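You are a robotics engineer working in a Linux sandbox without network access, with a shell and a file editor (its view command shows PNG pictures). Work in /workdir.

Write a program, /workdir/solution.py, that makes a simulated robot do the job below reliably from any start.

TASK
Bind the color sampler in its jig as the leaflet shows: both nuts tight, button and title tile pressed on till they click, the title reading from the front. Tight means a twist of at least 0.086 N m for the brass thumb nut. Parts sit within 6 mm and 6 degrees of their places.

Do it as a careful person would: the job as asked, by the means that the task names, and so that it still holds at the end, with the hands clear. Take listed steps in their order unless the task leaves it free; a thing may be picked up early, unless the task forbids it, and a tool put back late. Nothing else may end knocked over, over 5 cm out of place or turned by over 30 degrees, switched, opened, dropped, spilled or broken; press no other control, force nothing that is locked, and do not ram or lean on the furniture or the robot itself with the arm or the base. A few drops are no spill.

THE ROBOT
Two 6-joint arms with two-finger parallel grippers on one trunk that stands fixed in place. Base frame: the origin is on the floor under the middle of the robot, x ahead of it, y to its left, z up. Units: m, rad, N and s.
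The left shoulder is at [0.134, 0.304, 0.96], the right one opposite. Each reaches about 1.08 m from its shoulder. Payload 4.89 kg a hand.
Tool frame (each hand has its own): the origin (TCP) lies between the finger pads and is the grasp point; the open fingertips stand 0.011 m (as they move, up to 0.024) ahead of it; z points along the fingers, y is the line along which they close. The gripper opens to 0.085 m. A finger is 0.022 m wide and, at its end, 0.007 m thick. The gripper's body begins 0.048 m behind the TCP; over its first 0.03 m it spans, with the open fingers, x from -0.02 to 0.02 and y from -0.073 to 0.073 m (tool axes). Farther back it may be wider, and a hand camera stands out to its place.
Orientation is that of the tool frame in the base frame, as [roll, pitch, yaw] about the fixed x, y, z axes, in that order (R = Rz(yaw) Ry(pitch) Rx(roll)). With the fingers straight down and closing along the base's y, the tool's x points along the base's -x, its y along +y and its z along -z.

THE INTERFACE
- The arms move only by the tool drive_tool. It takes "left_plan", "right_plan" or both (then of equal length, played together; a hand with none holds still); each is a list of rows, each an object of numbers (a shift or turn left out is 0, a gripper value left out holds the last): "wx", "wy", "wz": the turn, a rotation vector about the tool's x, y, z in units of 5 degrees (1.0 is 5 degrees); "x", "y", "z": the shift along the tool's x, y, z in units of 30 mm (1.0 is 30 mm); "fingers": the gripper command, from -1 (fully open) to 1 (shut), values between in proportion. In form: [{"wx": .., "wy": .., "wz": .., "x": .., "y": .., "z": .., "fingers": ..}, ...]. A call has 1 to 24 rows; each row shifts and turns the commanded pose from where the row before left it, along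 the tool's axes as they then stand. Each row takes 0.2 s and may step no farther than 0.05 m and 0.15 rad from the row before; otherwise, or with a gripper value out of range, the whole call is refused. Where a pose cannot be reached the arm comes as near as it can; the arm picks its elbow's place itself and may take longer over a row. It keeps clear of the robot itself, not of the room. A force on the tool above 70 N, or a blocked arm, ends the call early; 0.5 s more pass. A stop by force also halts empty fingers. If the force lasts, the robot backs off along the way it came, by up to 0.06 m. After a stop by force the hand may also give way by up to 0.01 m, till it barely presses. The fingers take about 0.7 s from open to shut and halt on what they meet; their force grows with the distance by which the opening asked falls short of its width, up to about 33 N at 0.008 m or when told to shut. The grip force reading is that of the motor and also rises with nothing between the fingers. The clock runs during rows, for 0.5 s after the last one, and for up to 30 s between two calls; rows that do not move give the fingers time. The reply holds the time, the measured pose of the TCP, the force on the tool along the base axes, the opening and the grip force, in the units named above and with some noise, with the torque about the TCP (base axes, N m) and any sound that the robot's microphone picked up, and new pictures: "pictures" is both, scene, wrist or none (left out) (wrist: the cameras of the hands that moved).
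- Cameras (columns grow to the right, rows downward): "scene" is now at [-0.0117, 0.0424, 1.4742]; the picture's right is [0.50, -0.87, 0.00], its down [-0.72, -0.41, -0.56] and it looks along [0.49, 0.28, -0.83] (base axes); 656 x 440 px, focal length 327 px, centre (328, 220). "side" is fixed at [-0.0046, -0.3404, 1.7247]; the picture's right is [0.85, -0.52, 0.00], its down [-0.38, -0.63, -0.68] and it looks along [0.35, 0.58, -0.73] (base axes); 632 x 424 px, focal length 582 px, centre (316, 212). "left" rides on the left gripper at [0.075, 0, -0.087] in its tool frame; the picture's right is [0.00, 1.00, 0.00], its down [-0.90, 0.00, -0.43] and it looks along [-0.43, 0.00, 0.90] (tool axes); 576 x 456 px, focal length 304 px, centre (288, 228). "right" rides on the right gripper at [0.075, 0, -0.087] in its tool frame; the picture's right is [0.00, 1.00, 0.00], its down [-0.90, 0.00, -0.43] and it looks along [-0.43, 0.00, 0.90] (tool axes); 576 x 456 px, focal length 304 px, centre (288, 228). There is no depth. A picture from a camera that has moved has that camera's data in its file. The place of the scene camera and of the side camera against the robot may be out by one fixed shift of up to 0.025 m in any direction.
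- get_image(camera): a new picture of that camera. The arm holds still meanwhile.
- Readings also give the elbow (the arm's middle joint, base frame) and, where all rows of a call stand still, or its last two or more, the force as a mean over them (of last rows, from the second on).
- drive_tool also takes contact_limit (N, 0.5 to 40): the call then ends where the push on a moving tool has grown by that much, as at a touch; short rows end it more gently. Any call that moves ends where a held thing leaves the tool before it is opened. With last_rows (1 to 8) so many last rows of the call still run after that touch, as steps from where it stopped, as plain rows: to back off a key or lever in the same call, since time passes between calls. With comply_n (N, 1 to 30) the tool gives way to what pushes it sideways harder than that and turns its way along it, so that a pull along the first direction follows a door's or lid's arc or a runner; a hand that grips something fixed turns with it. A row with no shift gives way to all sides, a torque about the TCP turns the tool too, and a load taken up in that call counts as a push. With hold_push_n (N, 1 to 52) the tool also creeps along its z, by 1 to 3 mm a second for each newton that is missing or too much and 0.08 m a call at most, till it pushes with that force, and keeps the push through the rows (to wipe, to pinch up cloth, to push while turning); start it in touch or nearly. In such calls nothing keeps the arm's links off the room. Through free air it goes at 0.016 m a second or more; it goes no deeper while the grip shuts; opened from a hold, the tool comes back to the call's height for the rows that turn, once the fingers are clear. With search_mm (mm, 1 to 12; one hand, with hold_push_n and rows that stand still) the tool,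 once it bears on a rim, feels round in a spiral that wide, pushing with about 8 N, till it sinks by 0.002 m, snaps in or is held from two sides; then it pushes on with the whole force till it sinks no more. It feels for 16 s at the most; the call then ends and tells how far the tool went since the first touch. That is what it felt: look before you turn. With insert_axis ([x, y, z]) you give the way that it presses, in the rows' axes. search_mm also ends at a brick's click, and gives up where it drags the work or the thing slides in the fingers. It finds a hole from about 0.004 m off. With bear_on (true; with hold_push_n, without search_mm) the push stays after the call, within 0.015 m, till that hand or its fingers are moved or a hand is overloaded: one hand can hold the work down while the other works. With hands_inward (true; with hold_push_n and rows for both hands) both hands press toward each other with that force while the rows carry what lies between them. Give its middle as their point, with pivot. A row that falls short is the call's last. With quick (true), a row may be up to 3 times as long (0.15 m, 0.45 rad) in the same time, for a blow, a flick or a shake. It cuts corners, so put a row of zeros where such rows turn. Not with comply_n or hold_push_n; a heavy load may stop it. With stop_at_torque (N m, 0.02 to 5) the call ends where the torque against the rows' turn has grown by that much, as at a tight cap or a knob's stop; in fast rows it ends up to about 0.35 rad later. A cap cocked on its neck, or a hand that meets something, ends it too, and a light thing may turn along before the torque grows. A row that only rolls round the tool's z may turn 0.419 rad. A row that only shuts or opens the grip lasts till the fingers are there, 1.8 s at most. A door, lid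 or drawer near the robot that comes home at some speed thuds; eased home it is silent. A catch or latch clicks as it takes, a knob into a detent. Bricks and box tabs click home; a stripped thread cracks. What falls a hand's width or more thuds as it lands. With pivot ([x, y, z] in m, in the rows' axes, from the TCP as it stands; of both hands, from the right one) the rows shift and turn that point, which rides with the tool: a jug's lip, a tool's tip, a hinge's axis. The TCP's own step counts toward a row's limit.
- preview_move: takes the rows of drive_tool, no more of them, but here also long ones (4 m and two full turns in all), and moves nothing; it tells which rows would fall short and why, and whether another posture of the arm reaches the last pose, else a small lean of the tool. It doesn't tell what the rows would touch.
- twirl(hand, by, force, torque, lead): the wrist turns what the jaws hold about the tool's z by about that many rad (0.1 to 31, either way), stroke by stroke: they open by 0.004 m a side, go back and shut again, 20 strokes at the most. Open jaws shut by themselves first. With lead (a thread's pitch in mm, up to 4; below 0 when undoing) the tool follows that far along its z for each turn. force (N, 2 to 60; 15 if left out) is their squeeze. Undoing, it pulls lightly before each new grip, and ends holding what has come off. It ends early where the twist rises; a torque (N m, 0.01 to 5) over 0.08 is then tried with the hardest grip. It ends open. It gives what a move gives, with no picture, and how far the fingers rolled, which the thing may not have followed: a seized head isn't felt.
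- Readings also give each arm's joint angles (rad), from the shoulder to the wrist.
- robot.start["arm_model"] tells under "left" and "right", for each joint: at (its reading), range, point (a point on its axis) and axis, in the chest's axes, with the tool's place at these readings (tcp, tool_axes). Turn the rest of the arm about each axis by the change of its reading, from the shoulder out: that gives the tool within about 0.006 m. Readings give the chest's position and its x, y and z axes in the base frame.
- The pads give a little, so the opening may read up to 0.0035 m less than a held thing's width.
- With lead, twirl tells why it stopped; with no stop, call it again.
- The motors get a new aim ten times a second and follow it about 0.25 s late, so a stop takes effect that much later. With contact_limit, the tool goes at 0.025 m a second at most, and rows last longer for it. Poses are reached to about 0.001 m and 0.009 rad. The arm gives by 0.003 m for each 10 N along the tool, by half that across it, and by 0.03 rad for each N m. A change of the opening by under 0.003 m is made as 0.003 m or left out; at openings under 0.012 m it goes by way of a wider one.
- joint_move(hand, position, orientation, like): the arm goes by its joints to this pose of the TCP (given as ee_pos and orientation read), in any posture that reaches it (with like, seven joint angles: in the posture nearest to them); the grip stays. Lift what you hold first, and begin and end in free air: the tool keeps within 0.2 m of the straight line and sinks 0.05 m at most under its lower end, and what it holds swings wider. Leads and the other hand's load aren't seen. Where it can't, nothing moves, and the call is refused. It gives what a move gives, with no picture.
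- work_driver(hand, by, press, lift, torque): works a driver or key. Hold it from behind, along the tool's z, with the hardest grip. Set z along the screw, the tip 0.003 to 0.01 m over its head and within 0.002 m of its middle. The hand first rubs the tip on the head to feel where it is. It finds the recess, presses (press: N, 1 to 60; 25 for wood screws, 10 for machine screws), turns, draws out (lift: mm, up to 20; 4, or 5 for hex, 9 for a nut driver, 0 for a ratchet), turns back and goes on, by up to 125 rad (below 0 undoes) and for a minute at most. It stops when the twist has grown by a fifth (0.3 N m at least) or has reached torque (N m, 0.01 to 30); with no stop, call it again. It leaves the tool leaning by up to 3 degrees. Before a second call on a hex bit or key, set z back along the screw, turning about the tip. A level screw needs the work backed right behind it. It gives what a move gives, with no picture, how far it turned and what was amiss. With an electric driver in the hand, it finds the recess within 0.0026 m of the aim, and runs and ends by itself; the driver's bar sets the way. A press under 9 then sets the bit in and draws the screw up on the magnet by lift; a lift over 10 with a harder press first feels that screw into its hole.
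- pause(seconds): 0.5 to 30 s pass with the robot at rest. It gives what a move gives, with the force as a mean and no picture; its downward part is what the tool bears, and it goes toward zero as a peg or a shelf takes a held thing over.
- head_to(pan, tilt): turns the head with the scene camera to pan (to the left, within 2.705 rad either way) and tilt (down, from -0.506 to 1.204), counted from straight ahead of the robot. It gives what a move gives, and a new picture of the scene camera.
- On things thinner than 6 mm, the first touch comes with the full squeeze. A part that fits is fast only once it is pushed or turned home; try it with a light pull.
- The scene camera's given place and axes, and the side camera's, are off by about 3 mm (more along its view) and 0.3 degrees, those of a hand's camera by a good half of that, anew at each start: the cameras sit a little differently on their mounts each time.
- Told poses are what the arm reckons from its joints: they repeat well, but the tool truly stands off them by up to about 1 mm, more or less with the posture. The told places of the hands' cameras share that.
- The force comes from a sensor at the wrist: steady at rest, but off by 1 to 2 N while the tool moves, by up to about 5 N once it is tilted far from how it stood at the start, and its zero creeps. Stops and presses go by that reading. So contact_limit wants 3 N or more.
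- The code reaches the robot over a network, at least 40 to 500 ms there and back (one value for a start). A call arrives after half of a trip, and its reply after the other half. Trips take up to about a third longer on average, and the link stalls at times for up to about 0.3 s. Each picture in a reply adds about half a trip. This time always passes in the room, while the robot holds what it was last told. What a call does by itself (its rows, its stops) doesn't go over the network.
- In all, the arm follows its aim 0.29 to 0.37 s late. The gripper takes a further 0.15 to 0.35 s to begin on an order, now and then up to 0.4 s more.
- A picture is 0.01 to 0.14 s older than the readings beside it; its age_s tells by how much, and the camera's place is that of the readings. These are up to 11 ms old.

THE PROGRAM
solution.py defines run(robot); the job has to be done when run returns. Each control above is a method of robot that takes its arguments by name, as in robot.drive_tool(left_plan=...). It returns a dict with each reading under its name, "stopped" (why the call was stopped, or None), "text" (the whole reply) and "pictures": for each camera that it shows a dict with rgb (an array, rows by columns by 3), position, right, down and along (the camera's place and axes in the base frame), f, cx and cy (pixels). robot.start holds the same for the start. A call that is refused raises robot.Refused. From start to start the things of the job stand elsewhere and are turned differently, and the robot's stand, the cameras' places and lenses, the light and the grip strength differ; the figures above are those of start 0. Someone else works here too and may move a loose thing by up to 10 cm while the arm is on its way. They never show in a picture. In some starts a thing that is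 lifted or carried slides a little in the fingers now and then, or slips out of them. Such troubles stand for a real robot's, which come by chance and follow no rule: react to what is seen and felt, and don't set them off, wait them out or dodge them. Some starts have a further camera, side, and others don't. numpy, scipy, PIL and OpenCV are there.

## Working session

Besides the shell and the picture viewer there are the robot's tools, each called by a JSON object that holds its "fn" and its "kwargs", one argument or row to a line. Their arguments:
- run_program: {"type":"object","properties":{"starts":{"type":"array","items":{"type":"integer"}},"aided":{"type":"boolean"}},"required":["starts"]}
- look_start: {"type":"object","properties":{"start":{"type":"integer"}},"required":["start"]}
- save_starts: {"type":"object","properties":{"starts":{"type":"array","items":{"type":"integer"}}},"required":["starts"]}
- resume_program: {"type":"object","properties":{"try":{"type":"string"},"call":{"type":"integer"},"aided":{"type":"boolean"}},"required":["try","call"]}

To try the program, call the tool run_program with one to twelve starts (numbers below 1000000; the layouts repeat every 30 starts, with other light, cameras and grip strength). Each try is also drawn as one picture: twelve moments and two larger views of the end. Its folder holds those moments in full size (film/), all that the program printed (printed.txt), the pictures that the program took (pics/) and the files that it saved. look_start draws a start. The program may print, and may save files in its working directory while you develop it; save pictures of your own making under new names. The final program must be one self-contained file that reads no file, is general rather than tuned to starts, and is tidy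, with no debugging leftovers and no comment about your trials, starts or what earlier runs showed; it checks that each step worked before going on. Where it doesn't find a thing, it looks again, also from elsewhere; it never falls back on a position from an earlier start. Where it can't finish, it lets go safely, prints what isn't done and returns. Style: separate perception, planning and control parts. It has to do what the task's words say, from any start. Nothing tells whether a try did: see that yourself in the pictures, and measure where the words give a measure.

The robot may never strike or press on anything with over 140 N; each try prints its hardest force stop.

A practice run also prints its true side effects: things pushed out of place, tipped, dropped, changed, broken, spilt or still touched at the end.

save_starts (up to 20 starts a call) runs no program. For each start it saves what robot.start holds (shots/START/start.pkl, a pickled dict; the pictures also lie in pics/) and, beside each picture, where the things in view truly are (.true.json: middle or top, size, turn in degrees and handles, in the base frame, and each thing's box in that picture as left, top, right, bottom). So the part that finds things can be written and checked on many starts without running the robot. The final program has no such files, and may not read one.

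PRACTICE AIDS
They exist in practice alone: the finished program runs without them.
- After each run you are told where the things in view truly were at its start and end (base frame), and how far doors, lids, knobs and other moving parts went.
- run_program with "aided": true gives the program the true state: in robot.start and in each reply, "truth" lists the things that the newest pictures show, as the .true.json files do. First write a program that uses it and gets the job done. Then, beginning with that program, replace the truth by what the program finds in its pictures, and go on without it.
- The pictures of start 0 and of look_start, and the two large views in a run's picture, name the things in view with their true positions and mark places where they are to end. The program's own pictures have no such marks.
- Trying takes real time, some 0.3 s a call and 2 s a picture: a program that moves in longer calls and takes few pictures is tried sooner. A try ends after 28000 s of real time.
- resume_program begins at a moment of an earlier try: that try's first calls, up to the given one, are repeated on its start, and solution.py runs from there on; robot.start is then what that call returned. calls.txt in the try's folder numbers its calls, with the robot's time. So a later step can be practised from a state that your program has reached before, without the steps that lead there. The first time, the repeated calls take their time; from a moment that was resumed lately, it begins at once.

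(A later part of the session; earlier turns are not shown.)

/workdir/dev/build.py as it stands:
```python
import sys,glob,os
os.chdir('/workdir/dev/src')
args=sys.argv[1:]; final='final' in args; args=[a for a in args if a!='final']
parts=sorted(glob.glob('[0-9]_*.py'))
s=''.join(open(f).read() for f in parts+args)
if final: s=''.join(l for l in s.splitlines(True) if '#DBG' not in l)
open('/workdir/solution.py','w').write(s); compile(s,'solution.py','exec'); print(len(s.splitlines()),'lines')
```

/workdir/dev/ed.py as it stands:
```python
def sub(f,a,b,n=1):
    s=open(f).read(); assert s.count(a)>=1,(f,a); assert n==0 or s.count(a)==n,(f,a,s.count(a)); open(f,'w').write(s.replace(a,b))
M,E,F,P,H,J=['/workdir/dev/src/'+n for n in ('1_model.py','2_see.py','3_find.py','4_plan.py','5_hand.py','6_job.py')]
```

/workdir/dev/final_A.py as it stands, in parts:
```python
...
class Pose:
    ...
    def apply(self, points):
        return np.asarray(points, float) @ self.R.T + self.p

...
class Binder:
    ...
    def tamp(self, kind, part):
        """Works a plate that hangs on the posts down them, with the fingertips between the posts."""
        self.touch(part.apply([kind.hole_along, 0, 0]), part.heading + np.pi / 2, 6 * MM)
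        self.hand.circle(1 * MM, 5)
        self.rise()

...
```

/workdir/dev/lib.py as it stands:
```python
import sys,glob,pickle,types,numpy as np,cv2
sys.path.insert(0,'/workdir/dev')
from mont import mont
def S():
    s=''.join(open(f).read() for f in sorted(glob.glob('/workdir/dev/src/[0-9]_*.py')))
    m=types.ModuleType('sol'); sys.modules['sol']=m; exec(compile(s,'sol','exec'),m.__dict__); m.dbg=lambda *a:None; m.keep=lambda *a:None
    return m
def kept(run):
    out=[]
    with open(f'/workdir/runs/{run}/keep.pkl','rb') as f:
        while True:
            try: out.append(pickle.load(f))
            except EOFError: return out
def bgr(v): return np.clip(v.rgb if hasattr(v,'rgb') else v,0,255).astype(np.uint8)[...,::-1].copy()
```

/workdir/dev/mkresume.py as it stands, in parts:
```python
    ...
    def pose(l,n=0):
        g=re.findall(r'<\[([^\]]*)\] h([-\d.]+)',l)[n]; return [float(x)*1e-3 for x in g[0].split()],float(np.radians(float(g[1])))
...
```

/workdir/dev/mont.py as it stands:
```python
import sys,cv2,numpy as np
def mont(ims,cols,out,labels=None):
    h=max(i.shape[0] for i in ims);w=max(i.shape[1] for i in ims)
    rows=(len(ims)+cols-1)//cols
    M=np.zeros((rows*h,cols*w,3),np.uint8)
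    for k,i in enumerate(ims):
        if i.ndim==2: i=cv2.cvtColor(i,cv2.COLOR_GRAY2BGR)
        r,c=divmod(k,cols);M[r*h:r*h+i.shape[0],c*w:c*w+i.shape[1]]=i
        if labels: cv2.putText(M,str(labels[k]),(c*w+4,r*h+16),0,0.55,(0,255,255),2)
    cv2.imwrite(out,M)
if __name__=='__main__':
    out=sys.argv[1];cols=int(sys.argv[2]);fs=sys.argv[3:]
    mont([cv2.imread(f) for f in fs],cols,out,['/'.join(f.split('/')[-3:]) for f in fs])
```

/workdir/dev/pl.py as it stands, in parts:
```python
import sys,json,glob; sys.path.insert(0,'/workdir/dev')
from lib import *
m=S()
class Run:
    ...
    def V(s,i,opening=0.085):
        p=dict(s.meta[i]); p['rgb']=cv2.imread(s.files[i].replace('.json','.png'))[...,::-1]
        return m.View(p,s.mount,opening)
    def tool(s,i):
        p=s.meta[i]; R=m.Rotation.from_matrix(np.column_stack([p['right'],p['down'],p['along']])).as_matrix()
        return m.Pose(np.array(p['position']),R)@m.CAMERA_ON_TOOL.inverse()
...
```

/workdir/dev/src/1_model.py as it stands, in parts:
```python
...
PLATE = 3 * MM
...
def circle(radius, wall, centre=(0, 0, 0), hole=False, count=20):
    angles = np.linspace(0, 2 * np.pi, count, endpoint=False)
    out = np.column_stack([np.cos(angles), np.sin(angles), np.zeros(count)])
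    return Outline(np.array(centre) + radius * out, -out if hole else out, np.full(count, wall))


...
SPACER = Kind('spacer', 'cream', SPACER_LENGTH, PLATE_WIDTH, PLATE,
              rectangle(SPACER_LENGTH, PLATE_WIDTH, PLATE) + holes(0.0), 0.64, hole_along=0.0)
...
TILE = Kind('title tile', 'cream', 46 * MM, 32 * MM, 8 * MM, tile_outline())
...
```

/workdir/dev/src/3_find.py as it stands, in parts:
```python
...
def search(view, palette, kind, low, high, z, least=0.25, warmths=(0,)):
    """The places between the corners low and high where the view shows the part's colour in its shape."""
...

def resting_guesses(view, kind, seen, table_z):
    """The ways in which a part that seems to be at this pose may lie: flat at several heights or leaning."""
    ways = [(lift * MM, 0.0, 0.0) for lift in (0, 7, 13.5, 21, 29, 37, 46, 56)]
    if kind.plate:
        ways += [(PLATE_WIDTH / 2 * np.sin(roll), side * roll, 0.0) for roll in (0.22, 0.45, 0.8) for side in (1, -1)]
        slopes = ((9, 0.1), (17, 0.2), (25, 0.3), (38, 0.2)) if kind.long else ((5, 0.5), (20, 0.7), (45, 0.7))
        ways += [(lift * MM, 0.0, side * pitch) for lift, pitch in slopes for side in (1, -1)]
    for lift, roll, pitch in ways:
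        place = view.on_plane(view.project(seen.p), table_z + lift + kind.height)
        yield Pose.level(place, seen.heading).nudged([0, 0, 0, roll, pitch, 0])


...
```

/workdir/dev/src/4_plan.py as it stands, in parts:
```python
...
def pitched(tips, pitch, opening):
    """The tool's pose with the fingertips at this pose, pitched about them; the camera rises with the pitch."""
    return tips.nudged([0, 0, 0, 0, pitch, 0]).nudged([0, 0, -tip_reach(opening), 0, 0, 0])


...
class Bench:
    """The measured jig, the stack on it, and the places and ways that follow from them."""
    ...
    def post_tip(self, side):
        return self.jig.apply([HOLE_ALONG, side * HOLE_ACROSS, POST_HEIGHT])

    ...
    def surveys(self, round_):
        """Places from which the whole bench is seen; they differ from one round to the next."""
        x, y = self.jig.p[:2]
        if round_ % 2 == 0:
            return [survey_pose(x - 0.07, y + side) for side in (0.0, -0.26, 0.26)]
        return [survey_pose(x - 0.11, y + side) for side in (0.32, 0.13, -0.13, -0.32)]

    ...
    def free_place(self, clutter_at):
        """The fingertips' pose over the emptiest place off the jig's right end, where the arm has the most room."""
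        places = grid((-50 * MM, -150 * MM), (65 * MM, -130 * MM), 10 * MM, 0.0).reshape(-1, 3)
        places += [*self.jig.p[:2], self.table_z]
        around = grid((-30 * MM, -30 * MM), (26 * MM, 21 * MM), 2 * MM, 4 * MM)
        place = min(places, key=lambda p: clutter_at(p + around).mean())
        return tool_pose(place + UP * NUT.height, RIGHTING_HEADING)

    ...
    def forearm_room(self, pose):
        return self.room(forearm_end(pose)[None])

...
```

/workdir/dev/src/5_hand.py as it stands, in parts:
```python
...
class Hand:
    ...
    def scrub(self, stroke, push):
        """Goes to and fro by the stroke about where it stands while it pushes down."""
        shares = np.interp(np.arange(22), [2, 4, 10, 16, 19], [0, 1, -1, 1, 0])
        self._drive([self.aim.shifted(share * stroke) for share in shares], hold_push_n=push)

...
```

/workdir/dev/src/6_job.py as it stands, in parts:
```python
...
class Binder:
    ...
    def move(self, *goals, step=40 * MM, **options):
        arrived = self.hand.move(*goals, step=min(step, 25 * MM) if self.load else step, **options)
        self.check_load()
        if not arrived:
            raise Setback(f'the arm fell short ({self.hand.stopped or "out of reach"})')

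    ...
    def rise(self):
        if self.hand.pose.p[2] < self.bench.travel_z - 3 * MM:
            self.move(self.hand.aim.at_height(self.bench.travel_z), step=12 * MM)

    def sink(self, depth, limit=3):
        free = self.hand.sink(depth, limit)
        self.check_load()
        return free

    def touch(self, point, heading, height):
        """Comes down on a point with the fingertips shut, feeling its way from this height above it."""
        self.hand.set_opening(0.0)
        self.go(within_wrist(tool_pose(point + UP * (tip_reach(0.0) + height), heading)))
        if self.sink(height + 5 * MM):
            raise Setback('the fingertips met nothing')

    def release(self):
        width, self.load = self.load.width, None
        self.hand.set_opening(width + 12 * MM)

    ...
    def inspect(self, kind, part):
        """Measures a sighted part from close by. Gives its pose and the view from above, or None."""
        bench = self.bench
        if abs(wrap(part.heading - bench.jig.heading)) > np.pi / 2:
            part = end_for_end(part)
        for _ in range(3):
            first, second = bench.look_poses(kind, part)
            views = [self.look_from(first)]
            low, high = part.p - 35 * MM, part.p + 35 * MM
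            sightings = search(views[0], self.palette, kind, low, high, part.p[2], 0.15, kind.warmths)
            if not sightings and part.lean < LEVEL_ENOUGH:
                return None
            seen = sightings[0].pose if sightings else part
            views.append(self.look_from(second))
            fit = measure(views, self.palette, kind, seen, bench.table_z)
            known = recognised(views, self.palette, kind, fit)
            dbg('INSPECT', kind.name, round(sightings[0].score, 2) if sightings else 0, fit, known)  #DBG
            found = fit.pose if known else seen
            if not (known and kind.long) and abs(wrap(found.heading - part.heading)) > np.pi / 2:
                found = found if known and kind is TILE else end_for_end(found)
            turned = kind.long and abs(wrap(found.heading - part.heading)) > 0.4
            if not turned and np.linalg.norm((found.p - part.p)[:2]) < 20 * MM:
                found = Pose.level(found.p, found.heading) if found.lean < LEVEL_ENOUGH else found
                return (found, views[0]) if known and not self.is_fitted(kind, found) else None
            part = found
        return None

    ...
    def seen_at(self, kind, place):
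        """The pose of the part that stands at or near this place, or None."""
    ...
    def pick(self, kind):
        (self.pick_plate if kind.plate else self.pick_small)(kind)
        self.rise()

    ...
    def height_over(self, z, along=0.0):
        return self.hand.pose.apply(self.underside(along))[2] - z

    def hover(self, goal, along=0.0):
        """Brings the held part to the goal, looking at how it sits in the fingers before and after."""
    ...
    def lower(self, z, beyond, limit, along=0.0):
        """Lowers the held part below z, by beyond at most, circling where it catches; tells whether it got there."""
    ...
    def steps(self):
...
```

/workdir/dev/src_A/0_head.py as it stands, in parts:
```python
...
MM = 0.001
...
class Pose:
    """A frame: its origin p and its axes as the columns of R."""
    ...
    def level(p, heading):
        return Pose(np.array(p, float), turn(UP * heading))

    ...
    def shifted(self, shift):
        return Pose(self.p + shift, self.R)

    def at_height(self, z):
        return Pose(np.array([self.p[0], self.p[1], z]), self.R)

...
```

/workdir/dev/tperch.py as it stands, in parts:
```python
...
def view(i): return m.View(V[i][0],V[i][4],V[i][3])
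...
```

```bash
cd /workdir/dev; cat > /tmp/e.py <<'E'
import sys; sys.path.insert(0,'/workdir/dev')
from ed import *
sub(F,'''def resting_guesses(view, kind, seen, table_z):''','''def search_near(view, palette, kind, place):
    """The sightings round this place in a close view. The tile has a spacer's colour, so it is ruled out by shape."""
    found = search(view, palette, kind, place - 35 * MM, place + 35 * MM, place[2], 0.15, kind.warmths)
    for tile in search_near(view, palette, TILE, place) if kind is SPACER else ():
        found = [seen for seen in found
                 if seen.score > tile.score - 0.25 or np.linalg.norm(seen.pose.p - tile.pose.p) > 25 * MM]
    return found


def resting_guesses(view, kind, seen, table_z):''')
sub(J,'''            low, high = part.p - 35 * MM, part.p + 35 * MM
            sightings = search(views[0], self.palette, kind, low, high, part.p[2], 0.15, kind.warmths)
''','''            sightings = search_near(views[0], self.palette, kind, part.p)
''')
E
python3 /tmp/e.py; cat > ta.py <<'E'
from pl import *
import re
# every spacer inspection of the debug runs with trouble: scores as spacer and as tile
for n in ('024_start119','024_start125','025_start119','026_start120','026_start121','026_start127','028_start110','028_start137','028_start126'):
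    r=Run(n); t=open(f'/workdir/runs/{n}/log.txt').read(); seen=set()
    for mm in re.finditer(r'view (\d+)\nINSPECT spacer [\d.]+ Fit\(pose=<\[\s*([-\d.]+)\s+([-\d.]+)\s+([-\d.]+)\s*\] h([-\d.]+) lean\[\s*([-\d.]+)\s+([-\d.]+)\s*\]>, support=([\d.]+), count=(\d+)\) (True|False)',t):
        p=np.array(list(map(float,mm.group(2,3,4))))/1e3; lean=np.hypot(float(mm[6]),float(mm[7]))
        key=tuple((p[:2]*60).round())
        if (abs(p[0]-.36)<.012 and lean<5) or key in seen or float(mm[8])<.55 or lean>62: continue
        seen.add(key); v=r.V(int(mm[1])-1); p[2]=max(p[2],.7565)
        a=m.search(v,r.pal,m.SPACER,p-.035,p+.035,p[2],.15,(0,1,-1)); b=m.search_near(v,r.pal,m.TILE,p); c=m.search_near(v,r.pal,m.SPACER,p)
        f=lambda L:[(round(x.score,2),round(np.linalg.norm(x.pose.p-p)*1e3)) for x in L[:2]]
        print(n,(p*1e3).round(),round(lean),mm[8][:4],mm[10],'sp',f(a),'tile',f(b),'left',f(c))
r=Run('033_start156'); p=r.tool(111).p*[1,1,0]+[0,0,.7565]; print(m.search_near(r.V(110),r.pal,m.SPACER,p),m.search_near(r.V(110),r.pal,m.TILE,p))
E
python3 ta.py
```

```text
024_start119 [450. 368. 756.] 18 0.94 True sp [(0.92, 1)] tile [(0.66, 3)] left [(0.92, 1)]
024_start119 [442. 368. 756.] 20 1.0 True sp [(0.91, 1)] tile [(0.68, 3)] left [(0.91, 1)]
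024_start119 [460. 368. 758.] 18 0.97 True sp [(0.94, 1)] tile [(0.66, 3)] left [(0.94, 1)]
024_start119 [441. 314. 761.] 41 1.0 True sp [(0.75, 4)] tile [(0.79, 4)] left [(0.75, 4)]
024_start119 [409. 314. 756.] 1 0.98 True sp [(0.89, 3)] tile [(0.66, 3)] left [(0.89, 3)]
024_start125 [477. 366. 758.] 1 0.97 True sp [(0.93, 1)] tile [(0.61, 5)] left [(0.93, 1)]
024_start125 [447. 354. 757.] 31 1.0 True sp [(0.82, 1)] tile [(0.78, 3)] left [(0.82, 1)]
024_start125 [433. 142. 756.] 35 0.57 False sp [(0.43, 4), (0.18, 42)] tile [(0.81, 3)] left [(0.18, 42)]
024_start125 [441. 355. 770.] 32 0.55 False sp [(0.66, 7), (0.4, 28)] tile [(0.66, 2)] left [(0.66, 7), (0.4, 28)]
025_start119 [466. 362. 759.] 1 0.97 True sp [(0.94, 0)] tile [(0.62, 6)] left [(0.94, 0)]
025_start119 [448. 582. 756.] 1 0.98 True sp [(0.82, 1)] tile [(0.57, 1)] left [(0.82, 1)]
025_start119 [383. 279. 756.] 22 1.0 True sp [(0.89, 0)] tile [(0.64, 3)] left [(0.89, 0)]
025_start119 [494. 410. 756.] 11 0.98 True sp [(0.89, 0)] tile [(0.54, 7)] left [(0.89, 0)]
025_start119 [432. 312. 756.] 17 0.98 True sp [(0.87, 2)] tile [(0.73, 3)] left [(0.87, 2)]
025_start119 [466. 382. 756.] 5 0.65 True sp [(0.61, 10)] tile [(0.45, 4)] left [(0.61, 10)]
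025_start119 [482. 391. 756.] 6 0.60 False sp [(0.58, 6)] tile [(0.42, 8)] left [(0.58, 6)]
025_start119 [461. 151. 758.] 39 0.67 True sp [(0.44, 4)] tile [(0.83, 4)] left []
025_start119 [483. 394. 800.] 8 0.62 False sp [(0.49, 8)] tile [(0.41, 7)] left [(0.49, 8)]
025_start119 [437. 746. 756.] 16 0.56 False sp [(0.33, 2), (0.32, 30)] tile [(0.29, 4)] left [(0.33, 2), (0.32, 30)]
025_start119 [496. 381. 756.] 5 0.60 False sp [(0.62, 7), (0.6, 23)] tile [(0.44, 5), (0.42, 26)] left [(0.62, 7), (0.6, 23)]
025_start119 [458. 148. 766.] 49 0.57 False sp [(0.54, 3)] tile [(0.78, 6)] left [(0.54, 3)]
026_start120 [384. 390. 756.] 20 0.99 True sp [(0.94, 1)] tile [(0.61, 8)] left [(0.94, 1)]
026_start120 [456. 635. 756.] 0 0.96 True sp [(0.79, 1)] tile [(0.55, 1)] left [(0.79, 1)]
026_start120 [481. 433. 787.] 56 0.97 True sp [(0.52, 7)] tile [(0.57, 10)] left [(0.52, 7)]
026_start120 [444. 365. 761.] 42 1.0 True sp [(0.67, 0)] tile [(0.7, 4)] left [(0.67, 0)]
026_start120 [461. 635. 756.] 0 0.99 True sp [(0.88, 1)] tile [(0.61, 1)] left [(0.88, 1)]
026_start120 [340. 475. 756.] 25 1.0 True sp [(0.71, 4)] tile [(0.58, 10)] left [(0.71, 4)]
026_start121 [444. 364. 757.] 30 0.94 True sp [(0.79, 1)] tile [(0.79, 3)] left [(0.79, 1)]
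026_start121 [458. 599. 756.] 3 0.95 True sp [(0.81, 1)] tile [(0.57, 1)] left [(0.81, 1)]
026_start121 [445. 323. 762.] 47 0.96 True sp [(0.6, 7)] tile [(0.66, 4)] left [(0.6, 7)]
026_start121 [460. 600. 756.] 2 0.97 True sp [(0.82, 1)] tile [(0.58, 1)] left [(0.82, 1)]
026_start121 [464. 431. 756.] 25 0.95 True sp [(0.62, 3)] tile [(0.51, 4)] left [(0.62, 3)]
026_start121 [456. 434. 756.] 31 0.89 True sp [(0.83, 0)] tile [(0.6, 1)] left [(0.83, 0)]
026_start127 [462. 364. 759.] 1 0.94 True sp [(0.93, 0)] tile [(0.61, 7)] left [(0.93, 0)]
026_start127 [483. 608. 756.] 2 0.99 True sp [(0.89, 1)] tile [(0.64, 1)] left [(0.89, 1)]
026_start127 [434. 335. 756.] 23 0.98 True sp [(0.81, 5)] tile [(0.78, 4)] left [(0.81, 5)]
026_start127 [408. 268. 756.] 3 0.96 True sp [(0.9, 1)] tile [(0.65, 1)] left [(0.9, 1)]
026_start127 [474. 430. 756.] 35 0.95 True sp [(0.55, 4)] tile [(0.42, 7)] left [(0.55, 4)]
026_start127 [418. 351. 756.] 11 0.94 True sp [(0.9, 2)] tile [(0.7, 3)] left [(0.9, 2)]
028_start110 [407. 392. 756.] 2 0.95 True sp [(0.64, 5)] tile [(0.58, 6)] left [(0.64, 5)]
028_start110 [450. 624. 756.] 1 0.95 True sp [(0.86, 1)] tile [(0.61, 1)] left [(0.86, 1)]
028_start110 [495. 412. 763.] 2 0.97 True sp [(0.95, 0)] tile [(0.61, 6)] left [(0.95, 0)]
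028_start110 [425. 376. 756.] 14 0.99 True sp [(0.86, 3)] tile [(0.7, 3), (0.26, 34)] left [(0.86, 3)]
028_start110 [450. 626. 756.] 4 0.87 True sp [(0.85, 1)] tile [(0.63, 1)] left [(0.85, 1)]
028_start110 [469. 627. 756.] 2 0.92 True sp [(0.87, 2), (0.33, 37)] tile [(0.61, 1), (0.35, 42)] left [(0.87, 2), (0.33, 37)]
028_start110 [396. 667. 756.] 1 0.83 True sp [(0.9, 1)] tile [(0.62, 1)] left [(0.9, 1)]
028_start110 [429. 584. 756.] 13 0.93 True sp [(0.86, 1)] tile [(0.64, 1)] left [(0.86, 1)]
028_start137 [394. 284. 756.] 17 0.98 True sp [(0.87, 46), (0.86, 1)] tile [(0.49, 1)] left [(0.87, 46), (0.86, 1)]
028_start137 [463. 555. 756.] 1 0.96 True sp [(0.82, 0)] tile [(0.62, 1)] left [(0.82, 0)]
028_start137 [484. 397. 756.] 1 0.95 True sp [(0.88, 1)] tile [(0.68, 1)] left [(0.88, 1)]
028_start137 [485. 381. 756.] 36 0.93 True sp [(0.8, 1)] tile [(0.56, 1)] left [(0.8, 1)]
028_start137 [534. 171. 756.] 16 0.95 True sp [(0.92, 1)] tile [(0.65, 2)] left [(0.92, 1)]
028_start137 [493. 400. 756.] 1 0.91 True sp [(0.88, 1), (0.25, 41)] tile [(0.66, 1)] left [(0.88, 1), (0.25, 41)]
028_start126 [464. 358. 760.] 2 0.97 True sp [(0.93, 0)] tile [(0.62, 7)] left [(0.93, 0)]
028_start126 [414. 371. 756.] 10 0.99 True sp [(0.88, 2)] tile [(0.69, 3)] left [(0.88, 2)]
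028_start126 [468. 587. 756.] 2 1.0 True sp [(0.75, 1)] tile [(0.55, 1)] left [(0.75, 1)]
028_start126 [447. 336. 760.] 37 1.0 True sp [(0.7, 0)] tile [(0.72, 3)] left [(0.7, 0)]
028_start126 [408. 269. 756.] 4 0.98 True sp [(0.87, 2)] tile [(0.63, 3)] left [(0.87, 2)]
028_start126 [409. 280. 756.] 3 0.99 True sp [(0.86, 0)] tile [(0.67, 1)] left [(0.86, 0)]
028_start126 [449. 407. 756.] 16 1.0 True sp [(0.89, 1)] tile [(0.71, 3)] left [(0.89, 1)]
028_start126 [491. 384. 779.] 0 0.94 True sp [(0.87, 0)] tile [(0.65, 6)] left [(0.87, 0)]
028_start126 [492. 384. 780.] 1 0.95 True sp [(0.88, 0)] tile [(0.63, 7)] left [(0.88, 0)]
[] [Sighting(pose=<[449.77 155.79 756.5 ] h132.00 lean[0. 0.]>, score=0.8818867802619934), Sighting(pose=<[412.43 138.01 756.5 ] h12.00 lean[0. 0.]>, score=0.26532167196273804)]
```

```bash
cd /workdir/dev; python3 - <<'E'
from ed import *
sub(F,"seen.score > tile.score - 0.25","seen.score > tile.score - 0.15")
E
cat > src/hang.py <<'E'


def ONLY(b, steps):
    rng = np.random.default_rng(int(b.hand.pose.p[0] * 1e5) % 1000)
    def hang(i):
        def f(tries):
            if tries: return
            b.pick(SPACER)
            jz = b.bench.jig.p[2]
            seat = b.bench.seat(SPACER, 10); tips = b.bench.post_tip(0)[2]
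            b.hover(seat.at_height(tips + PLATE + 3 * MM), 0.0)
            b.lower(tips - 3.5 * MM, 1.5 * MM, 3, 0.0)
            a = rng.uniform(0, 2 * np.pi)
            b.hand.move(b.hand.aim.shifted(1.3 * MM * np.array([np.cos(a), np.sin(a), 0])))
            b.sink(b.height_over(jz + 26 * MM), 3)
            h = b.height_over(jz)
            b.release(); b.rise()
            def state():
                p = b.seen_at(SPACER, seat)
                return p if p is not None and p.p[2] > jz + 0.029 else None
            placed = state(); out = []
            for k in range(4):
                if placed is None: break
                way = 'circle' if (i + k) % 2 and k < 2 else 'scrub'
                b.touch(placed.p, placed.heading + np.pi / 2, 6 * MM)
                z0 = b.hand.pose.p[2]
                if way == 'circle': b.hand.circle(1 * MM, 5)
                else: b.hand.scrub(placed.R[:, k // 2 % 2] * 2.5 * MM, 5)
                z1 = b.hand.pose.p[2]
                b.rise()
                out.append((way, round((placed.p[2] - jz) * 1e3, 1), round((z0 - z1) * 1e3, 1)))
                placed = state()
            print('HANG', i, 'angle', round(np.degrees(a)), 'stop', round(h * 1e3, 1), out, 'free' if placed is None else 'STUCK')
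            b.fitted += [(SPACER, b.bench.seat(SPACER, i))]
        return f
    return steps[:1] + [(f'hang {i}', hang(i)) for i in range(4)]
E
python3 build.py hang.py
```

```text
1766 lines
```

{"fn": "run_program", "kwargs": {
  "starts": [2,12,19,24,42,102]
}}

```text
start 2: the program ran to its end; ended at 374 s after 194 calls; force stops 0; side effects: none; picture: runs/034_start2/film.png
truly, at the start (base frame, m): blue painted leaf middle [0.46, 0.607, 0.757], turned -91.0 degrees; cream spacer strip middle [0.36, 0.425, 0.755], turned -90.0 degrees; green painted leaf middle [0.348, 0.023, 0.757], turned -91.0 degrees; cream spacer strip middle [0.364, 0.379, 0.755], turned -84.0 degrees; yellow painted leaf middle [0.34, 0.6, 0.757], turned -89.0 degrees; cream spacer strip middle [0.362, 0.326, 0.755], turned -83.0 degrees; orange painted leaf middle [0.462, 0.027, 0.757], turned -90.0 degrees; cream spacer strip middle [0.362, 0.253, 0.755], turned -91.0 degrees; red painted leaf middle [0.545, 0.6, 0.757], turned -90.0 degrees; cream spacer strip middle [0.36, 0.205, 0.755], turned -90.0 degrees; black front cover middle [0.545, 0.03, 0.758], turned -90.0 degrees; brass thumb nut middle [0.494, 0.481, 0.745], turned -101.0 degrees; brass thumb nut middle [0.547, 0.456, 0.745], turned -149.0 degrees; title tile middle [0.472, 0.152, 0.744], turned -101.0 degrees; teal button middle [0.426, 0.276, 0.745], turned -71.0 degrees; green sample album middle [0.539, -0.329, 1.122], turned -90.0 degrees
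truly, at the end (base frame, m): blue painted leaf middle [0.46, 0.607, 0.757], turned -91.0 degrees; cream spacer strip middle [0.489, 0.383, 0.763], turned -90.0 degrees; green painted leaf middle [0.348, 0.023, 0.757], turned -91.0 degrees; cream spacer strip middle [0.49, 0.383, 0.757], turned -89.0 degrees; yellow painted leaf middle [0.34, 0.6, 0.757], turned -89.0 degrees; cream spacer strip middle [0.49, 0.383, 0.754], turned -90.0 degrees; orange painted leaf middle [0.462, 0.027, 0.757], turned -90.0 degrees; cream spacer strip middle [0.49, 0.383, 0.76], turned -89.0 degrees; red painted leaf middle [0.545, 0.6, 0.757], turned -90.0 degrees; cream spacer strip middle [0.36, 0.205, 0.755], turned -90.0 degrees; black front cover middle [0.545, 0.03, 0.758], turned -90.0 degrees; brass thumb nut middle [0.494, 0.481, 0.745], turned -101.0 degrees; brass thumb nut middle [0.547, 0.456, 0.745], turned -149.0 degrees; title tile middle [0.472, 0.152, 0.744], turned -101.0 degrees; teal button middle [0.426, 0.276, 0.745], turned -71.0 degrees; green sample album middle [0.539, -0.329, 1.122], turned -90.0 degrees
HANG 0 angle 326 stop 30.4 [] free
HANG 1 angle 346 stop 30.3 [('circle', np.float64(33.6), np.float64(0.2)), ('scrub', np.float64(33.4), np.float64(10.7))] free
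HANG 2 angle 303 stop 30.5 [] free
HANG 3 angle 179 stop 30.2 [('circle', np.float64(33.7), np.float64(0.1)), ('scrub', np.float64(33.1), np.float64(21.6))] free
The sampler is bound.

start 12: the program ran to its end; ended at 363 s after 188 calls; force stops 0; side effects: none; picture: runs/034_start12/film.png
truly, at the start (base frame, m): blue painted leaf middle [0.504, 0.6, 0.757], turned -83.0 degrees; cream spacer strip middle [0.358, 0.425, 0.755], turned -86.0 degrees; green painted leaf middle [0.344, 0.017, 0.757], turned -92.0 degrees; cream spacer strip middle [0.359, 0.372, 0.755], turned -88.0 degrees; yellow painted leaf middle [0.345, 0.618, 0.757], turned -101.0 degrees; cream spacer strip middle [0.356, 0.31, 0.755], turned -85.0 degrees; orange painted leaf middle [0.439, 0.012, 0.757], turned -91.0 degrees; cream spacer strip middle [0.359, 0.253, 0.755], turned -82.0 degrees; red painted leaf middle [0.6, 0.614, 0.753], turned -96.0 degrees; cream spacer strip middle [0.365, 0.204, 0.755], turned -93.0 degrees; black front cover middle [0.545, 0.03, 0.758], turned -90.0 degrees; brass thumb nut middle [0.42, 0.514, 0.745], turned -169.0 degrees; brass thumb nut middle [0.529, 0.459, 0.745], turned -72.0 degrees; title tile middle [0.442, 0.136, 0.744], turned -85.0 degrees; teal button middle [0.496, 0.185, 0.745], turned -60.0 degrees; black sample album middle [0.535, -0.373, 1.088], turned -90.0 degrees
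truly, at the end (base frame, m): blue painted leaf middle [0.504, 0.6, 0.757], turned -83.0 degrees; cream spacer strip middle [0.49, 0.384, 0.763], turned -90.0 degrees; green painted leaf middle [0.344, 0.017, 0.757], turned -92.0 degrees; cream spacer strip middle [0.49, 0.383, 0.76], turned -89.0 degrees; yellow painted leaf middle [0.345, 0.618, 0.757], turned -101.0 degrees; cream spacer strip middle [0.49, 0.384, 0.754], turned -89.0 degrees; orange painted leaf middle [0.439, 0.012, 0.757], turned -91.0 degrees; cream spacer strip middle [0.491, 0.383, 0.757], turned -89.0 degrees; red painted leaf middle [0.6, 0.614, 0.753], turned -96.0 degrees; cream spacer strip middle [0.365, 0.204, 0.755], turned -93.0 degrees; black front cover middle [0.545, 0.03, 0.758], turned -90.0 degrees; brass thumb nut middle [0.42, 0.514, 0.745], turned -169.0 degrees; brass thumb nut middle [0.529, 0.459, 0.745], turned -72.0 degrees; title tile middle [0.442, 0.136, 0.744], turned -85.0 degrees; teal button middle [0.496, 0.185, 0.745], turned -60.0 degrees; black sample album middle [0.535, -0.373, 1.088], turned -90.0 degrees
HANG 0 angle 210 stop 30.9 [('scrub', np.float64(33.8), np.float64(16.9))] free
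HANG 1 angle 146 stop 30.4 [('circle', np.float64(34.1), np.float64(0.2)), ('scrub', np.float64(34.0), np.float64(14.0))] free
HANG 2 angle 74 stop 30.8 [] free
HANG 3 angle 18 stop 30.7 [('circle', np.float64(34.0), np.float64(19.6))] free
The sampler is bound.

start 19: the program ran to its end; ended at 310 s after 166 calls; force stops 0; side effects: none; picture: runs/034_start19/film.png
truly, at the start (base frame, m): blue painted leaf middle [0.453, 0.698, 0.757], turned -89.0 degrees; cream spacer strip middle [0.36, 0.525, 0.755], turned -90.0 degrees; green painted leaf middle [0.35, 0.133, 0.757], turned -79.0 degrees; cream spacer strip middle [0.36, 0.47, 0.755], turned -90.0 degrees; yellow painted leaf middle [0.351, 0.702, 0.757], turned -93.0 degrees; cream spacer strip middle [0.358, 0.417, 0.755], turned -87.0 degrees; orange painted leaf middle [0.456, 0.122, 0.757], turned -89.0 degrees; cream spacer strip middle [0.362, 0.355, 0.755], turned -88.0 degrees; red painted leaf middle [0.545, 0.7, 0.757], turned -90.0 degrees; cream spacer strip middle [0.36, 0.305, 0.755], turned -90.0 degrees; black front cover middle [0.545, 0.13, 0.758], turned -90.0 degrees; brass thumb nut middle [0.549, 0.518, 0.745], turned -93.0 degrees; brass thumb nut middle [0.468, 0.592, 0.745], turned -85.0 degrees; title tile middle [0.443, 0.28, 0.744], turned -98.0 degrees; teal button middle [0.552, 0.289, 0.745], turned -136.0 degrees; black sample album middle [0.527, -0.153, 1.083], turned -90.0 degrees
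truly, at the end (base frame, m): blue painted leaf middle [0.453, 0.698, 0.757], turned -89.0 degrees; cream spacer strip middle [0.36, 0.525, 0.755], turned -90.0 degrees; green painted leaf middle [0.35, 0.133, 0.757], turned -79.0 degrees; cream spacer strip middle [0.489, 0.482, 0.754], turned -90.0 degrees; yellow painted leaf middle [0.351, 0.702, 0.757], turned -93.0 degrees; cream spacer strip middle [0.49, 0.483, 0.757], turned -90.0 degrees; orange painted leaf middle [0.456, 0.122, 0.757], turned -89.0 degrees; cream spacer strip middle [0.49, 0.483, 0.76], turned -90.0 degrees; red painted leaf middle [0.545, 0.7, 0.757], turned -90.0 degrees; cream spacer strip middle [0.49, 0.482, 0.763], turned -90.0 degrees; black front cover middle [0.545, 0.13, 0.758], turned -90.0 degrees; brass thumb nut middle [0.549, 0.518, 0.745], turned -93.0 degrees; brass thumb nut middle [0.468, 0.592, 0.745], turned -85.0 degrees; title tile middle [0.443, 0.28, 0.744], turned -98.0 degrees; teal button middle [0.552, 0.289, 0.745], turned -136.0 degrees; black sample album middle [0.527, -0.153, 1.083], turned -90.0 degrees
HANG 0 angle 247 stop 26.4 [] free
HANG 1 angle 197 stop 30.8 [] free
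HANG 2 angle 306 stop 34.7 [] free
HANG 3 angle 181 stop 30.6 [('circle', np.float64(33.7), np.float64(0.1)), ('scrub', np.float64(33.6), np.float64(19.2))] free
The sampler is bound.

start 24: the program ran to its end; ended at 311 s after 162 calls; force stops 0; side effects: none; picture: runs/034_start24/film.png
truly, at the start (base frame, m): blue painted leaf middle [0.417, 0.649, 0.757], turned -86.0 degrees; cream spacer strip middle [0.36, 0.479, 0.755], turned -107.0 degrees; green painted leaf middle [0.353, 0.093, 0.757], turned -101.0 degrees; cream spacer strip middle [0.361, 0.422, 0.755], turned -81.0 degrees; yellow painted leaf middle [0.331, 0.648, 0.757], turned -93.0 degrees; cream spacer strip middle [0.362, 0.371, 0.755], turned -78.0 degrees; orange painted leaf middle [0.464, 0.066, 0.757], turned -84.0 degrees; cream spacer strip middle [0.362, 0.305, 0.755], turned -91.0 degrees; red painted leaf middle [0.558, 0.645, 0.757], turned -90.0 degrees; cream spacer strip middle [0.364, 0.246, 0.755], turned -83.0 degrees; black front cover middle [0.545, 0.08, 0.758], turned -90.0 degrees; brass thumb nut middle [0.392, 0.523, 0.745], turned -102.0 degrees; brass thumb nut middle [0.498, 0.519, 0.745], turned -82.0 degrees; title tile middle [0.447, 0.197, 0.744], turned -155.0 degrees; teal button middle [0.506, 0.214, 0.745], turned -117.0 degrees; black sample album middle [0.535, -0.323, 1.088], turned -90.0 degrees
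truly, at the end (base frame, m): blue painted leaf middle [0.417, 0.649, 0.757], turned -86.0 degrees; cream spacer strip middle [0.36, 0.479, 0.755], turned -107.0 degrees; green painted leaf middle [0.353, 0.093, 0.757], turned -101.0 degrees; cream spacer strip middle [0.49, 0.433, 0.76], turned -90.0 degrees; yellow painted leaf middle [0.331, 0.648, 0.757], turned -93.0 degrees; cream spacer strip middle [0.49, 0.433, 0.757], turned -90.0 degrees; orange painted leaf middle [0.464, 0.066, 0.757], turned -84.0 degrees; cream spacer strip middle [0.49, 0.434, 0.754], turned -90.0 degrees; red painted leaf middle [0.558, 0.645, 0.757], turned -90.0 degrees; cream spacer strip middle [0.49, 0.433, 0.763], turned -89.0 degrees; black front cover middle [0.545, 0.08, 0.758], turned -90.0 degrees; brass thumb nut middle [0.392, 0.523, 0.745], turned -102.0 degrees; brass thumb nut middle [0.498, 0.519, 0.745], turned -82.0 degrees; title tile middle [0.447, 0.197, 0.744], turned -155.0 degrees; teal button middle [0.506, 0.214, 0.745], turned -117.0 degrees; black sample album middle [0.535, -0.323, 1.088], turned -90.0 degrees
HANG 0 angle 340 stop 30.2 [] free
HANG 1 angle 119 stop 30.5 [('circle', np.float64(33.1), np.float64(20.3))] free
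HANG 2 angle 347 stop 26.5 [] free
HANG 3 angle 19 stop 29.9 [] free
The sampler is bound.

start 42: the program ran to its end; ended at 299 s after 159 calls; force stops 0; side effects: none; picture: runs/034_start42/film.png
truly, at the start (base frame, m): blue painted leaf middle [0.504, 0.6, 0.757], turned -83.0 degrees; cream spacer strip middle [0.358, 0.425, 0.755], turned -86.0 degrees; green painted leaf middle [0.344, 0.017, 0.757], turned -92.0 degrees; cream spacer strip middle [0.359, 0.372, 0.755], turned -88.0 degrees; yellow painted leaf middle [0.345, 0.618, 0.757], turned -101.0 degrees; cream spacer strip middle [0.356, 0.31, 0.755], turned -85.0 degrees; orange painted leaf middle [0.439, 0.012, 0.757], turned -91.0 degrees; cream spacer strip middle [0.359, 0.253, 0.755], turned -82.0 degrees; red painted leaf middle [0.6, 0.614, 0.753], turned -96.0 degrees; cream spacer strip middle [0.365, 0.204, 0.755], turned -93.0 degrees; black front cover middle [0.545, 0.03, 0.758], turned -90.0 degrees; brass thumb nut middle [0.42, 0.514, 0.745], turned -169.0 degrees; brass thumb nut middle [0.529, 0.459, 0.745], turned -72.0 degrees; title tile middle [0.442, 0.136, 0.744], turned -85.0 degrees; teal button middle [0.496, 0.185, 0.745], turned -60.0 degrees; black sample album middle [0.535, -0.373, 1.088], turned -90.0 degrees
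truly, at the end (base frame, m): blue painted leaf middle [0.504, 0.6, 0.757], turned -83.0 degrees; cream spacer strip middle [0.358, 0.425, 0.755], turned -86.0 degrees; green painted leaf middle [0.344, 0.017, 0.757], turned -92.0 degrees; cream spacer strip middle [0.491, 0.383, 0.757], turned -89.0 degrees; yellow painted leaf middle [0.345, 0.618, 0.757], turned -101.0 degrees; cream spacer strip middle [0.49, 0.383, 0.754], turned -90.0 degrees; orange painted leaf middle [0.439, 0.012, 0.757], turned -91.0 degrees; cream spacer strip middle [0.491, 0.383, 0.76], turned -89.0 degrees; red painted leaf middle [0.6, 0.614, 0.753], turned -96.0 degrees; cream spacer strip middle [0.49, 0.383, 0.763], turned -89.0 degrees; black front cover middle [0.545, 0.03, 0.758], turned -90.0 degrees; brass thumb nut middle [0.42, 0.514, 0.745], turned -169.0 degrees; brass thumb nut middle [0.529, 0.459, 0.745], turned -72.0 degrees; title tile middle [0.442, 0.136, 0.744], turned -85.0 degrees; teal button middle [0.496, 0.185, 0.745], turned -60.0 degrees; black sample album middle [0.535, -0.373, 1.088], turned -90.0 degrees
HANG 0 angle 77 stop 29.7 [] free
HANG 1 angle 158 stop 24.8 [] free
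HANG 2 angle 76 stop 30.1 [] free
HANG 3 angle 351 stop 24.4 [] free
The sampler is bound.

start 102: the program ran to its end; ended at 347 s after 177 calls; force stops 0; side effects: none; picture: runs/034_start102/film.png
truly, at the start (base frame, m): blue painted leaf middle [0.504, 0.6, 0.757], turned -83.0 degrees; cream spacer strip middle [0.358, 0.425, 0.755], turned -86.0 degrees; green painted leaf middle [0.344, 0.017, 0.757], turned -92.0 degrees; cream spacer strip middle [0.359, 0.372, 0.755], turned -88.0 degrees; yellow painted leaf middle [0.345, 0.618, 0.757], turned -101.0 degrees; cream spacer strip middle [0.356, 0.31, 0.755], turned -85.0 degrees; orange painted leaf middle [0.439, 0.012, 0.757], turned -91.0 degrees; cream spacer strip middle [0.359, 0.253, 0.755], turned -82.0 degrees; red painted leaf middle [0.6, 0.614, 0.753], turned -96.0 degrees; cream spacer strip middle [0.365, 0.204, 0.755], turned -93.0 degrees; black front cover middle [0.545, 0.03, 0.758], turned -90.0 degrees; brass thumb nut middle [0.42, 0.514, 0.745], turned -169.0 degrees; brass thumb nut middle [0.529, 0.459, 0.745], turned -72.0 degrees; title tile middle [0.442, 0.136, 0.744], turned -85.0 degrees; teal button middle [0.496, 0.185, 0.745], turned -60.0 degrees; black sample album middle [0.535, -0.373, 1.088], turned -90.0 degrees
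truly, at the end (base frame, m): blue painted leaf middle [0.504, 0.6, 0.757], turned -83.0 degrees; cream spacer strip middle [0.358, 0.425, 0.755], turned -86.0 degrees; green painted leaf middle [0.344, 0.017, 0.757], turned -92.0 degrees; cream spacer strip middle [0.49, 0.383, 0.757], turned -90.0 degrees; yellow painted leaf middle [0.345, 0.618, 0.757], turned -101.0 degrees; cream spacer strip middle [0.49, 0.383, 0.754], turned -90.0 degrees; orange painted leaf middle [0.439, 0.012, 0.757], turned -91.0 degrees; cream spacer strip middle [0.49, 0.382, 0.76], turned -90.0 degrees; red painted leaf middle [0.6, 0.614, 0.753], turned -96.0 degrees; cream spacer strip middle [0.491, 0.383, 0.763], turned -91.0 degrees; black front cover middle [0.545, 0.03, 0.758], turned -90.0 degrees; brass thumb nut middle [0.529, 0.459, 0.745], turned -72.0 degrees; title tile middle [0.442, 0.136, 0.744], turned -85.0 degrees; teal button middle [0.496, 0.185, 0.745], turned -60.0 degrees; black sample album middle [0.535, -0.373, 1.088], turned -90.0 degrees; green sample album middle [0.539, -0.329, 1.122], turned -90.0 degrees
HANG 0 angle 230 stop 30.7 [] free
HANG 1 angle 113 stop 25.2 [] free
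HANG 2 angle 338 stop 23.6 [] free
HANG 3 angle 193 stop 31.0 [('circle', np.float64(34.0), np.float64(0.1)), ('scrub', np.float64(33.3), np.float64(21.7))] free
The sampler is bound.
```

```bash
cd /workdir/dev; python3 - <<'E'
from ed import *
sub(J,'''        """Works a plate that hangs on the posts down them, with the fingertips between the posts."""
        self.touch(part.apply([kind.hole_along, 0, 0]), part.heading + np.pi / 2, 6 * MM)
        self.hand.circle(1 * MM, 5)
''','''        """Works a plate that hangs on the posts down them; to and fro, its holes pass over the posts' middles."""
        self.touch(part.apply([kind.hole_along, 0, 0]), part.heading + np.pi / 2, 6 * MM)
        for direction in self.bench.jig.R.T[:2]:
            self.hand.scrub(direction * 2.5 * MM, 5)
''')
E
python3 build.py final; awk 'length>120' ../solution.py; python3 -m pyflakes ../solution.py 2>/dev/null; diff final_A.py ../solution.py; cp ../solution.py final_B.py
```

```text
1700 lines
99a100
> WRIST_BEHIND, FOREARM_END = 0.242, (-0.06, 0.195, 0.0)
102c103
< LEVEL_ENOUGH, MOST_PITCH = np.radians([3.5, 18])
---
> LEVEL_ENOUGH, MOST_PITCH, EDGE_ON = np.radians([3.5, 18, 62])
212a214,218
>     @property
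>     def warmths(self):
>         """The lights in which to try its colour from close by; in a warm shadow cream looks like wood."""
>         return (0, 1, -1) if self.colour == 'cream' else (0,)
> 
256a263,264
> # Under lamps of two hues, the hand's shadow shifts the colours by about this much, one way or the other.
> WARMER = np.array([0.07, -0.09, 0.0])
272c280
<         self.shares = None
---
>         self.shares = {}
457,460c465,468
<     def share(self, view, *colours):
<         """How likely each pixel is to be of one of these colours."""
<         if view.shares is None:
<             features = colour_features(view) - self.cast
---
>     def share(self, view, *colours, warmth=0):
>         """How likely each pixel is to be of one of these colours, in a light so much warmer than the bench's."""
>         if warmth not in view.shares:
>             features = colour_features(view) - self.cast - warmth * WARMER
464,465c472,473
<             view.shares = {name: (value / total).astype(np.float32) for name, value in odds.items()}
<         return sum(view.shares[colour] for colour in colours)
---
>             view.shares[warmth] = {name: (value / total).astype(np.float32) for name, value in odds.items()}
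>         return sum(view.shares[warmth][colour] for colour in colours)
491c499
< def search(view, palette, kind, low, high, z, least=0.25):
---
> def search(view, palette, kind, low, high, z, least=0.25, warmths=(0,)):
496,497c504,505
<     share, shown = chart(view, palette.share(view, kind.colour), points)
<     layers = np.dstack([share * shown, shown]).astype(np.float32)
---
>     shares, shown = chart(view, np.dstack([palette.share(view, kind.colour, warmth=w) for w in warmths]), points)
>     layers = np.dstack([np.atleast_3d(shares) * shown[..., None], shown]).astype(np.float32)
503,504c511,513
<         contrast = inside[..., 0] / (inside[..., 1] + 1e-3) - 1.5 * outside[..., 0] / (outside[..., 1] + 1e-3)
<         scores.append(contrast * np.clip(2 * np.minimum(inside[..., 1], outside[..., 1] + 0.1) - 0.6, 0, 1))
---
>         contrast = inside[..., :-1] / (inside[..., -1:] + 1e-3) - 1.5 * outside[..., :-1] / (outside[..., -1:] + 1e-3)
>         in_sight = np.minimum(inside[..., -1], outside[..., -1] + 0.1)
>         scores.append(contrast.max(2) * np.clip(2 * in_sight - 0.6, 0, 1))
514a524,532
> def search_near(view, palette, kind, place):
>     """The sightings round this place in a close view. The tile has a spacer's colour, so it is ruled out by shape."""
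>     found = search(view, palette, kind, place - 35 * MM, place + 35 * MM, place[2], 0.15, kind.warmths)
>     for tile in search_near(view, palette, TILE, place) if kind is SPACER else ():
>         found = [seen for seen in found
>                  if seen.score > tile.score - 0.15 or np.linalg.norm(seen.pose.p - tile.pose.p) > 25 * MM]
>     return found
> 
> 
545c563,564
<     share, shown = chart(view, palette.share(view, kind.colour), pose.apply(top))
---
>     likeliest = np.max([palette.share(view, kind.colour, warmth=w) for w in kind.warmths], axis=0)
>     share, shown = chart(view, likeliest, pose.apply(top))
646c665,666
<     if fit.support + slack < kind.least_support or fit.count < 20:
---
>     sunk = fit.pose.apply(kind.corners())[:, 2].min() < TABLE_Z - 7 * MM
>     if fit.support + slack < kind.least_support or fit.count < 20 or sunk or fit.pose.lean > EDGE_ON:
648c668
<     if fit.pose.p[2] - kind.height < TABLE_Z - 7 * MM or colour_match(views[0], palette, kind, fit.pose) < 0.35:
---
>     if colour_match(views[0], palette, kind, fit.pose) < 0.35:
666,668c686,689
< def forearm_end(place):
<     """The leftmost point of the forearm when the tool stands over this place."""
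<     return Pose.level(place, bearing(place)).apply([-0.06, 0.195, 0.25])
---
> def forearm_end(pose):
>     """The leftmost point of the forearm when the tool is at this pose."""
>     wrist = pose.apply([0, 0, -WRIST_BEHIND])
>     return Pose.level(wrist, bearing(wrist)).apply(FOREARM_END)
807a829,831
>     def forearm_room(self, pose):
>         return self.room(forearm_end(pose)[None])
> 
810c834
<         points = np.vstack([pose.apply(hand_hull(opening)), forearm_end(pose.p)])
---
>         points = np.vstack([pose.apply(hand_hull(opening)), forearm_end(pose)])
912c936
<             return [self.across()]
---
>             yield self.across()
919c943
<         return sorted(grips, key=lambda grip: grip.cost)
---
>         yield from sorted(grips, key=lambda grip: grip.cost)
1046a1071,1075
>     def scrub(self, stroke, push):
>         """Goes to and fro by the stroke about where it stands while it pushes down."""
>         shares = np.interp(np.arange(22), [2, 4, 10, 16, 19], [0, 1, -1, 1, 0])
>         self._drive([self.aim.shifted(share * stroke) for share in shares], hold_push_n=push)
> 
1124a1154,1155
>         if self.bench.forearm_room(goal) < 2 * MM:
>             raise Setback('the wall leaves the arm no room')
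1224c1255
<             sightings = search(views[0], self.palette, kind, part.p - 35 * MM, part.p + 35 * MM, part.p[2], 0.15)
---
>             sightings = search_near(views[0], self.palette, kind, part.p)
1354c1385,1386
<             if self.hand.reaches(grip.pose.shifted(np.array([-3, 0, -3]) * MM)):
---
>             beyond = grip.pose.shifted(np.array([-3, 0, -3]) * MM)
>             if self.bench.forearm_room(grip.pose) > 5 * MM and self.hand.reaches(beyond):
1494c1526
<         """Works a plate that hangs on the posts down them, with the fingertips between the posts."""
---
>         """Works a plate that hangs on the posts down them; to and fro, its holes pass over the posts' middles."""
1496c1528,1529
<         self.hand.circle(1 * MM, 5)
---
>         for direction in self.bench.jig.R.T[:2]:
>             self.hand.scrub(direction * 2.5 * MM, 5)
1568c1601
<         if placed is None or placed.p[2] - seat.p[2] > 2.5 * MM:
---
>         if placed is None or placed.p[2] - seat.p[2] > 3.5 * MM:
```

```bash
cd /workdir/dev; cat > ta.py <<'E'
from lib import *
m=S()
for jy in (.265,.315,.415):
    b=m.Bench(m.Pose.level([.49,jy,.752],np.pi/2))
    pl=b.free_place(lambda g:np.zeros(g.shape[:2]))
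    print(jy,[round(b.forearm_room(p),3) for p in b.surveys(0)+b.surveys(1)],round(b.forearm_room(m.pitched(pl,m.RIGHTING_PITCH,.014)),3))
E
python3 ta.py
```

```text
0.265 [0.251, 0.36, 0.087, 0.071, 0.167, 0.379, 0.289] 0.267
0.315 [0.262, 0.366, 0.108, 0.088, 0.194, 0.376, 0.295] 0.279
0.415 [0.297, 0.373, 0.14, 0.113, 0.245, 0.385, 0.307] 0.296
```

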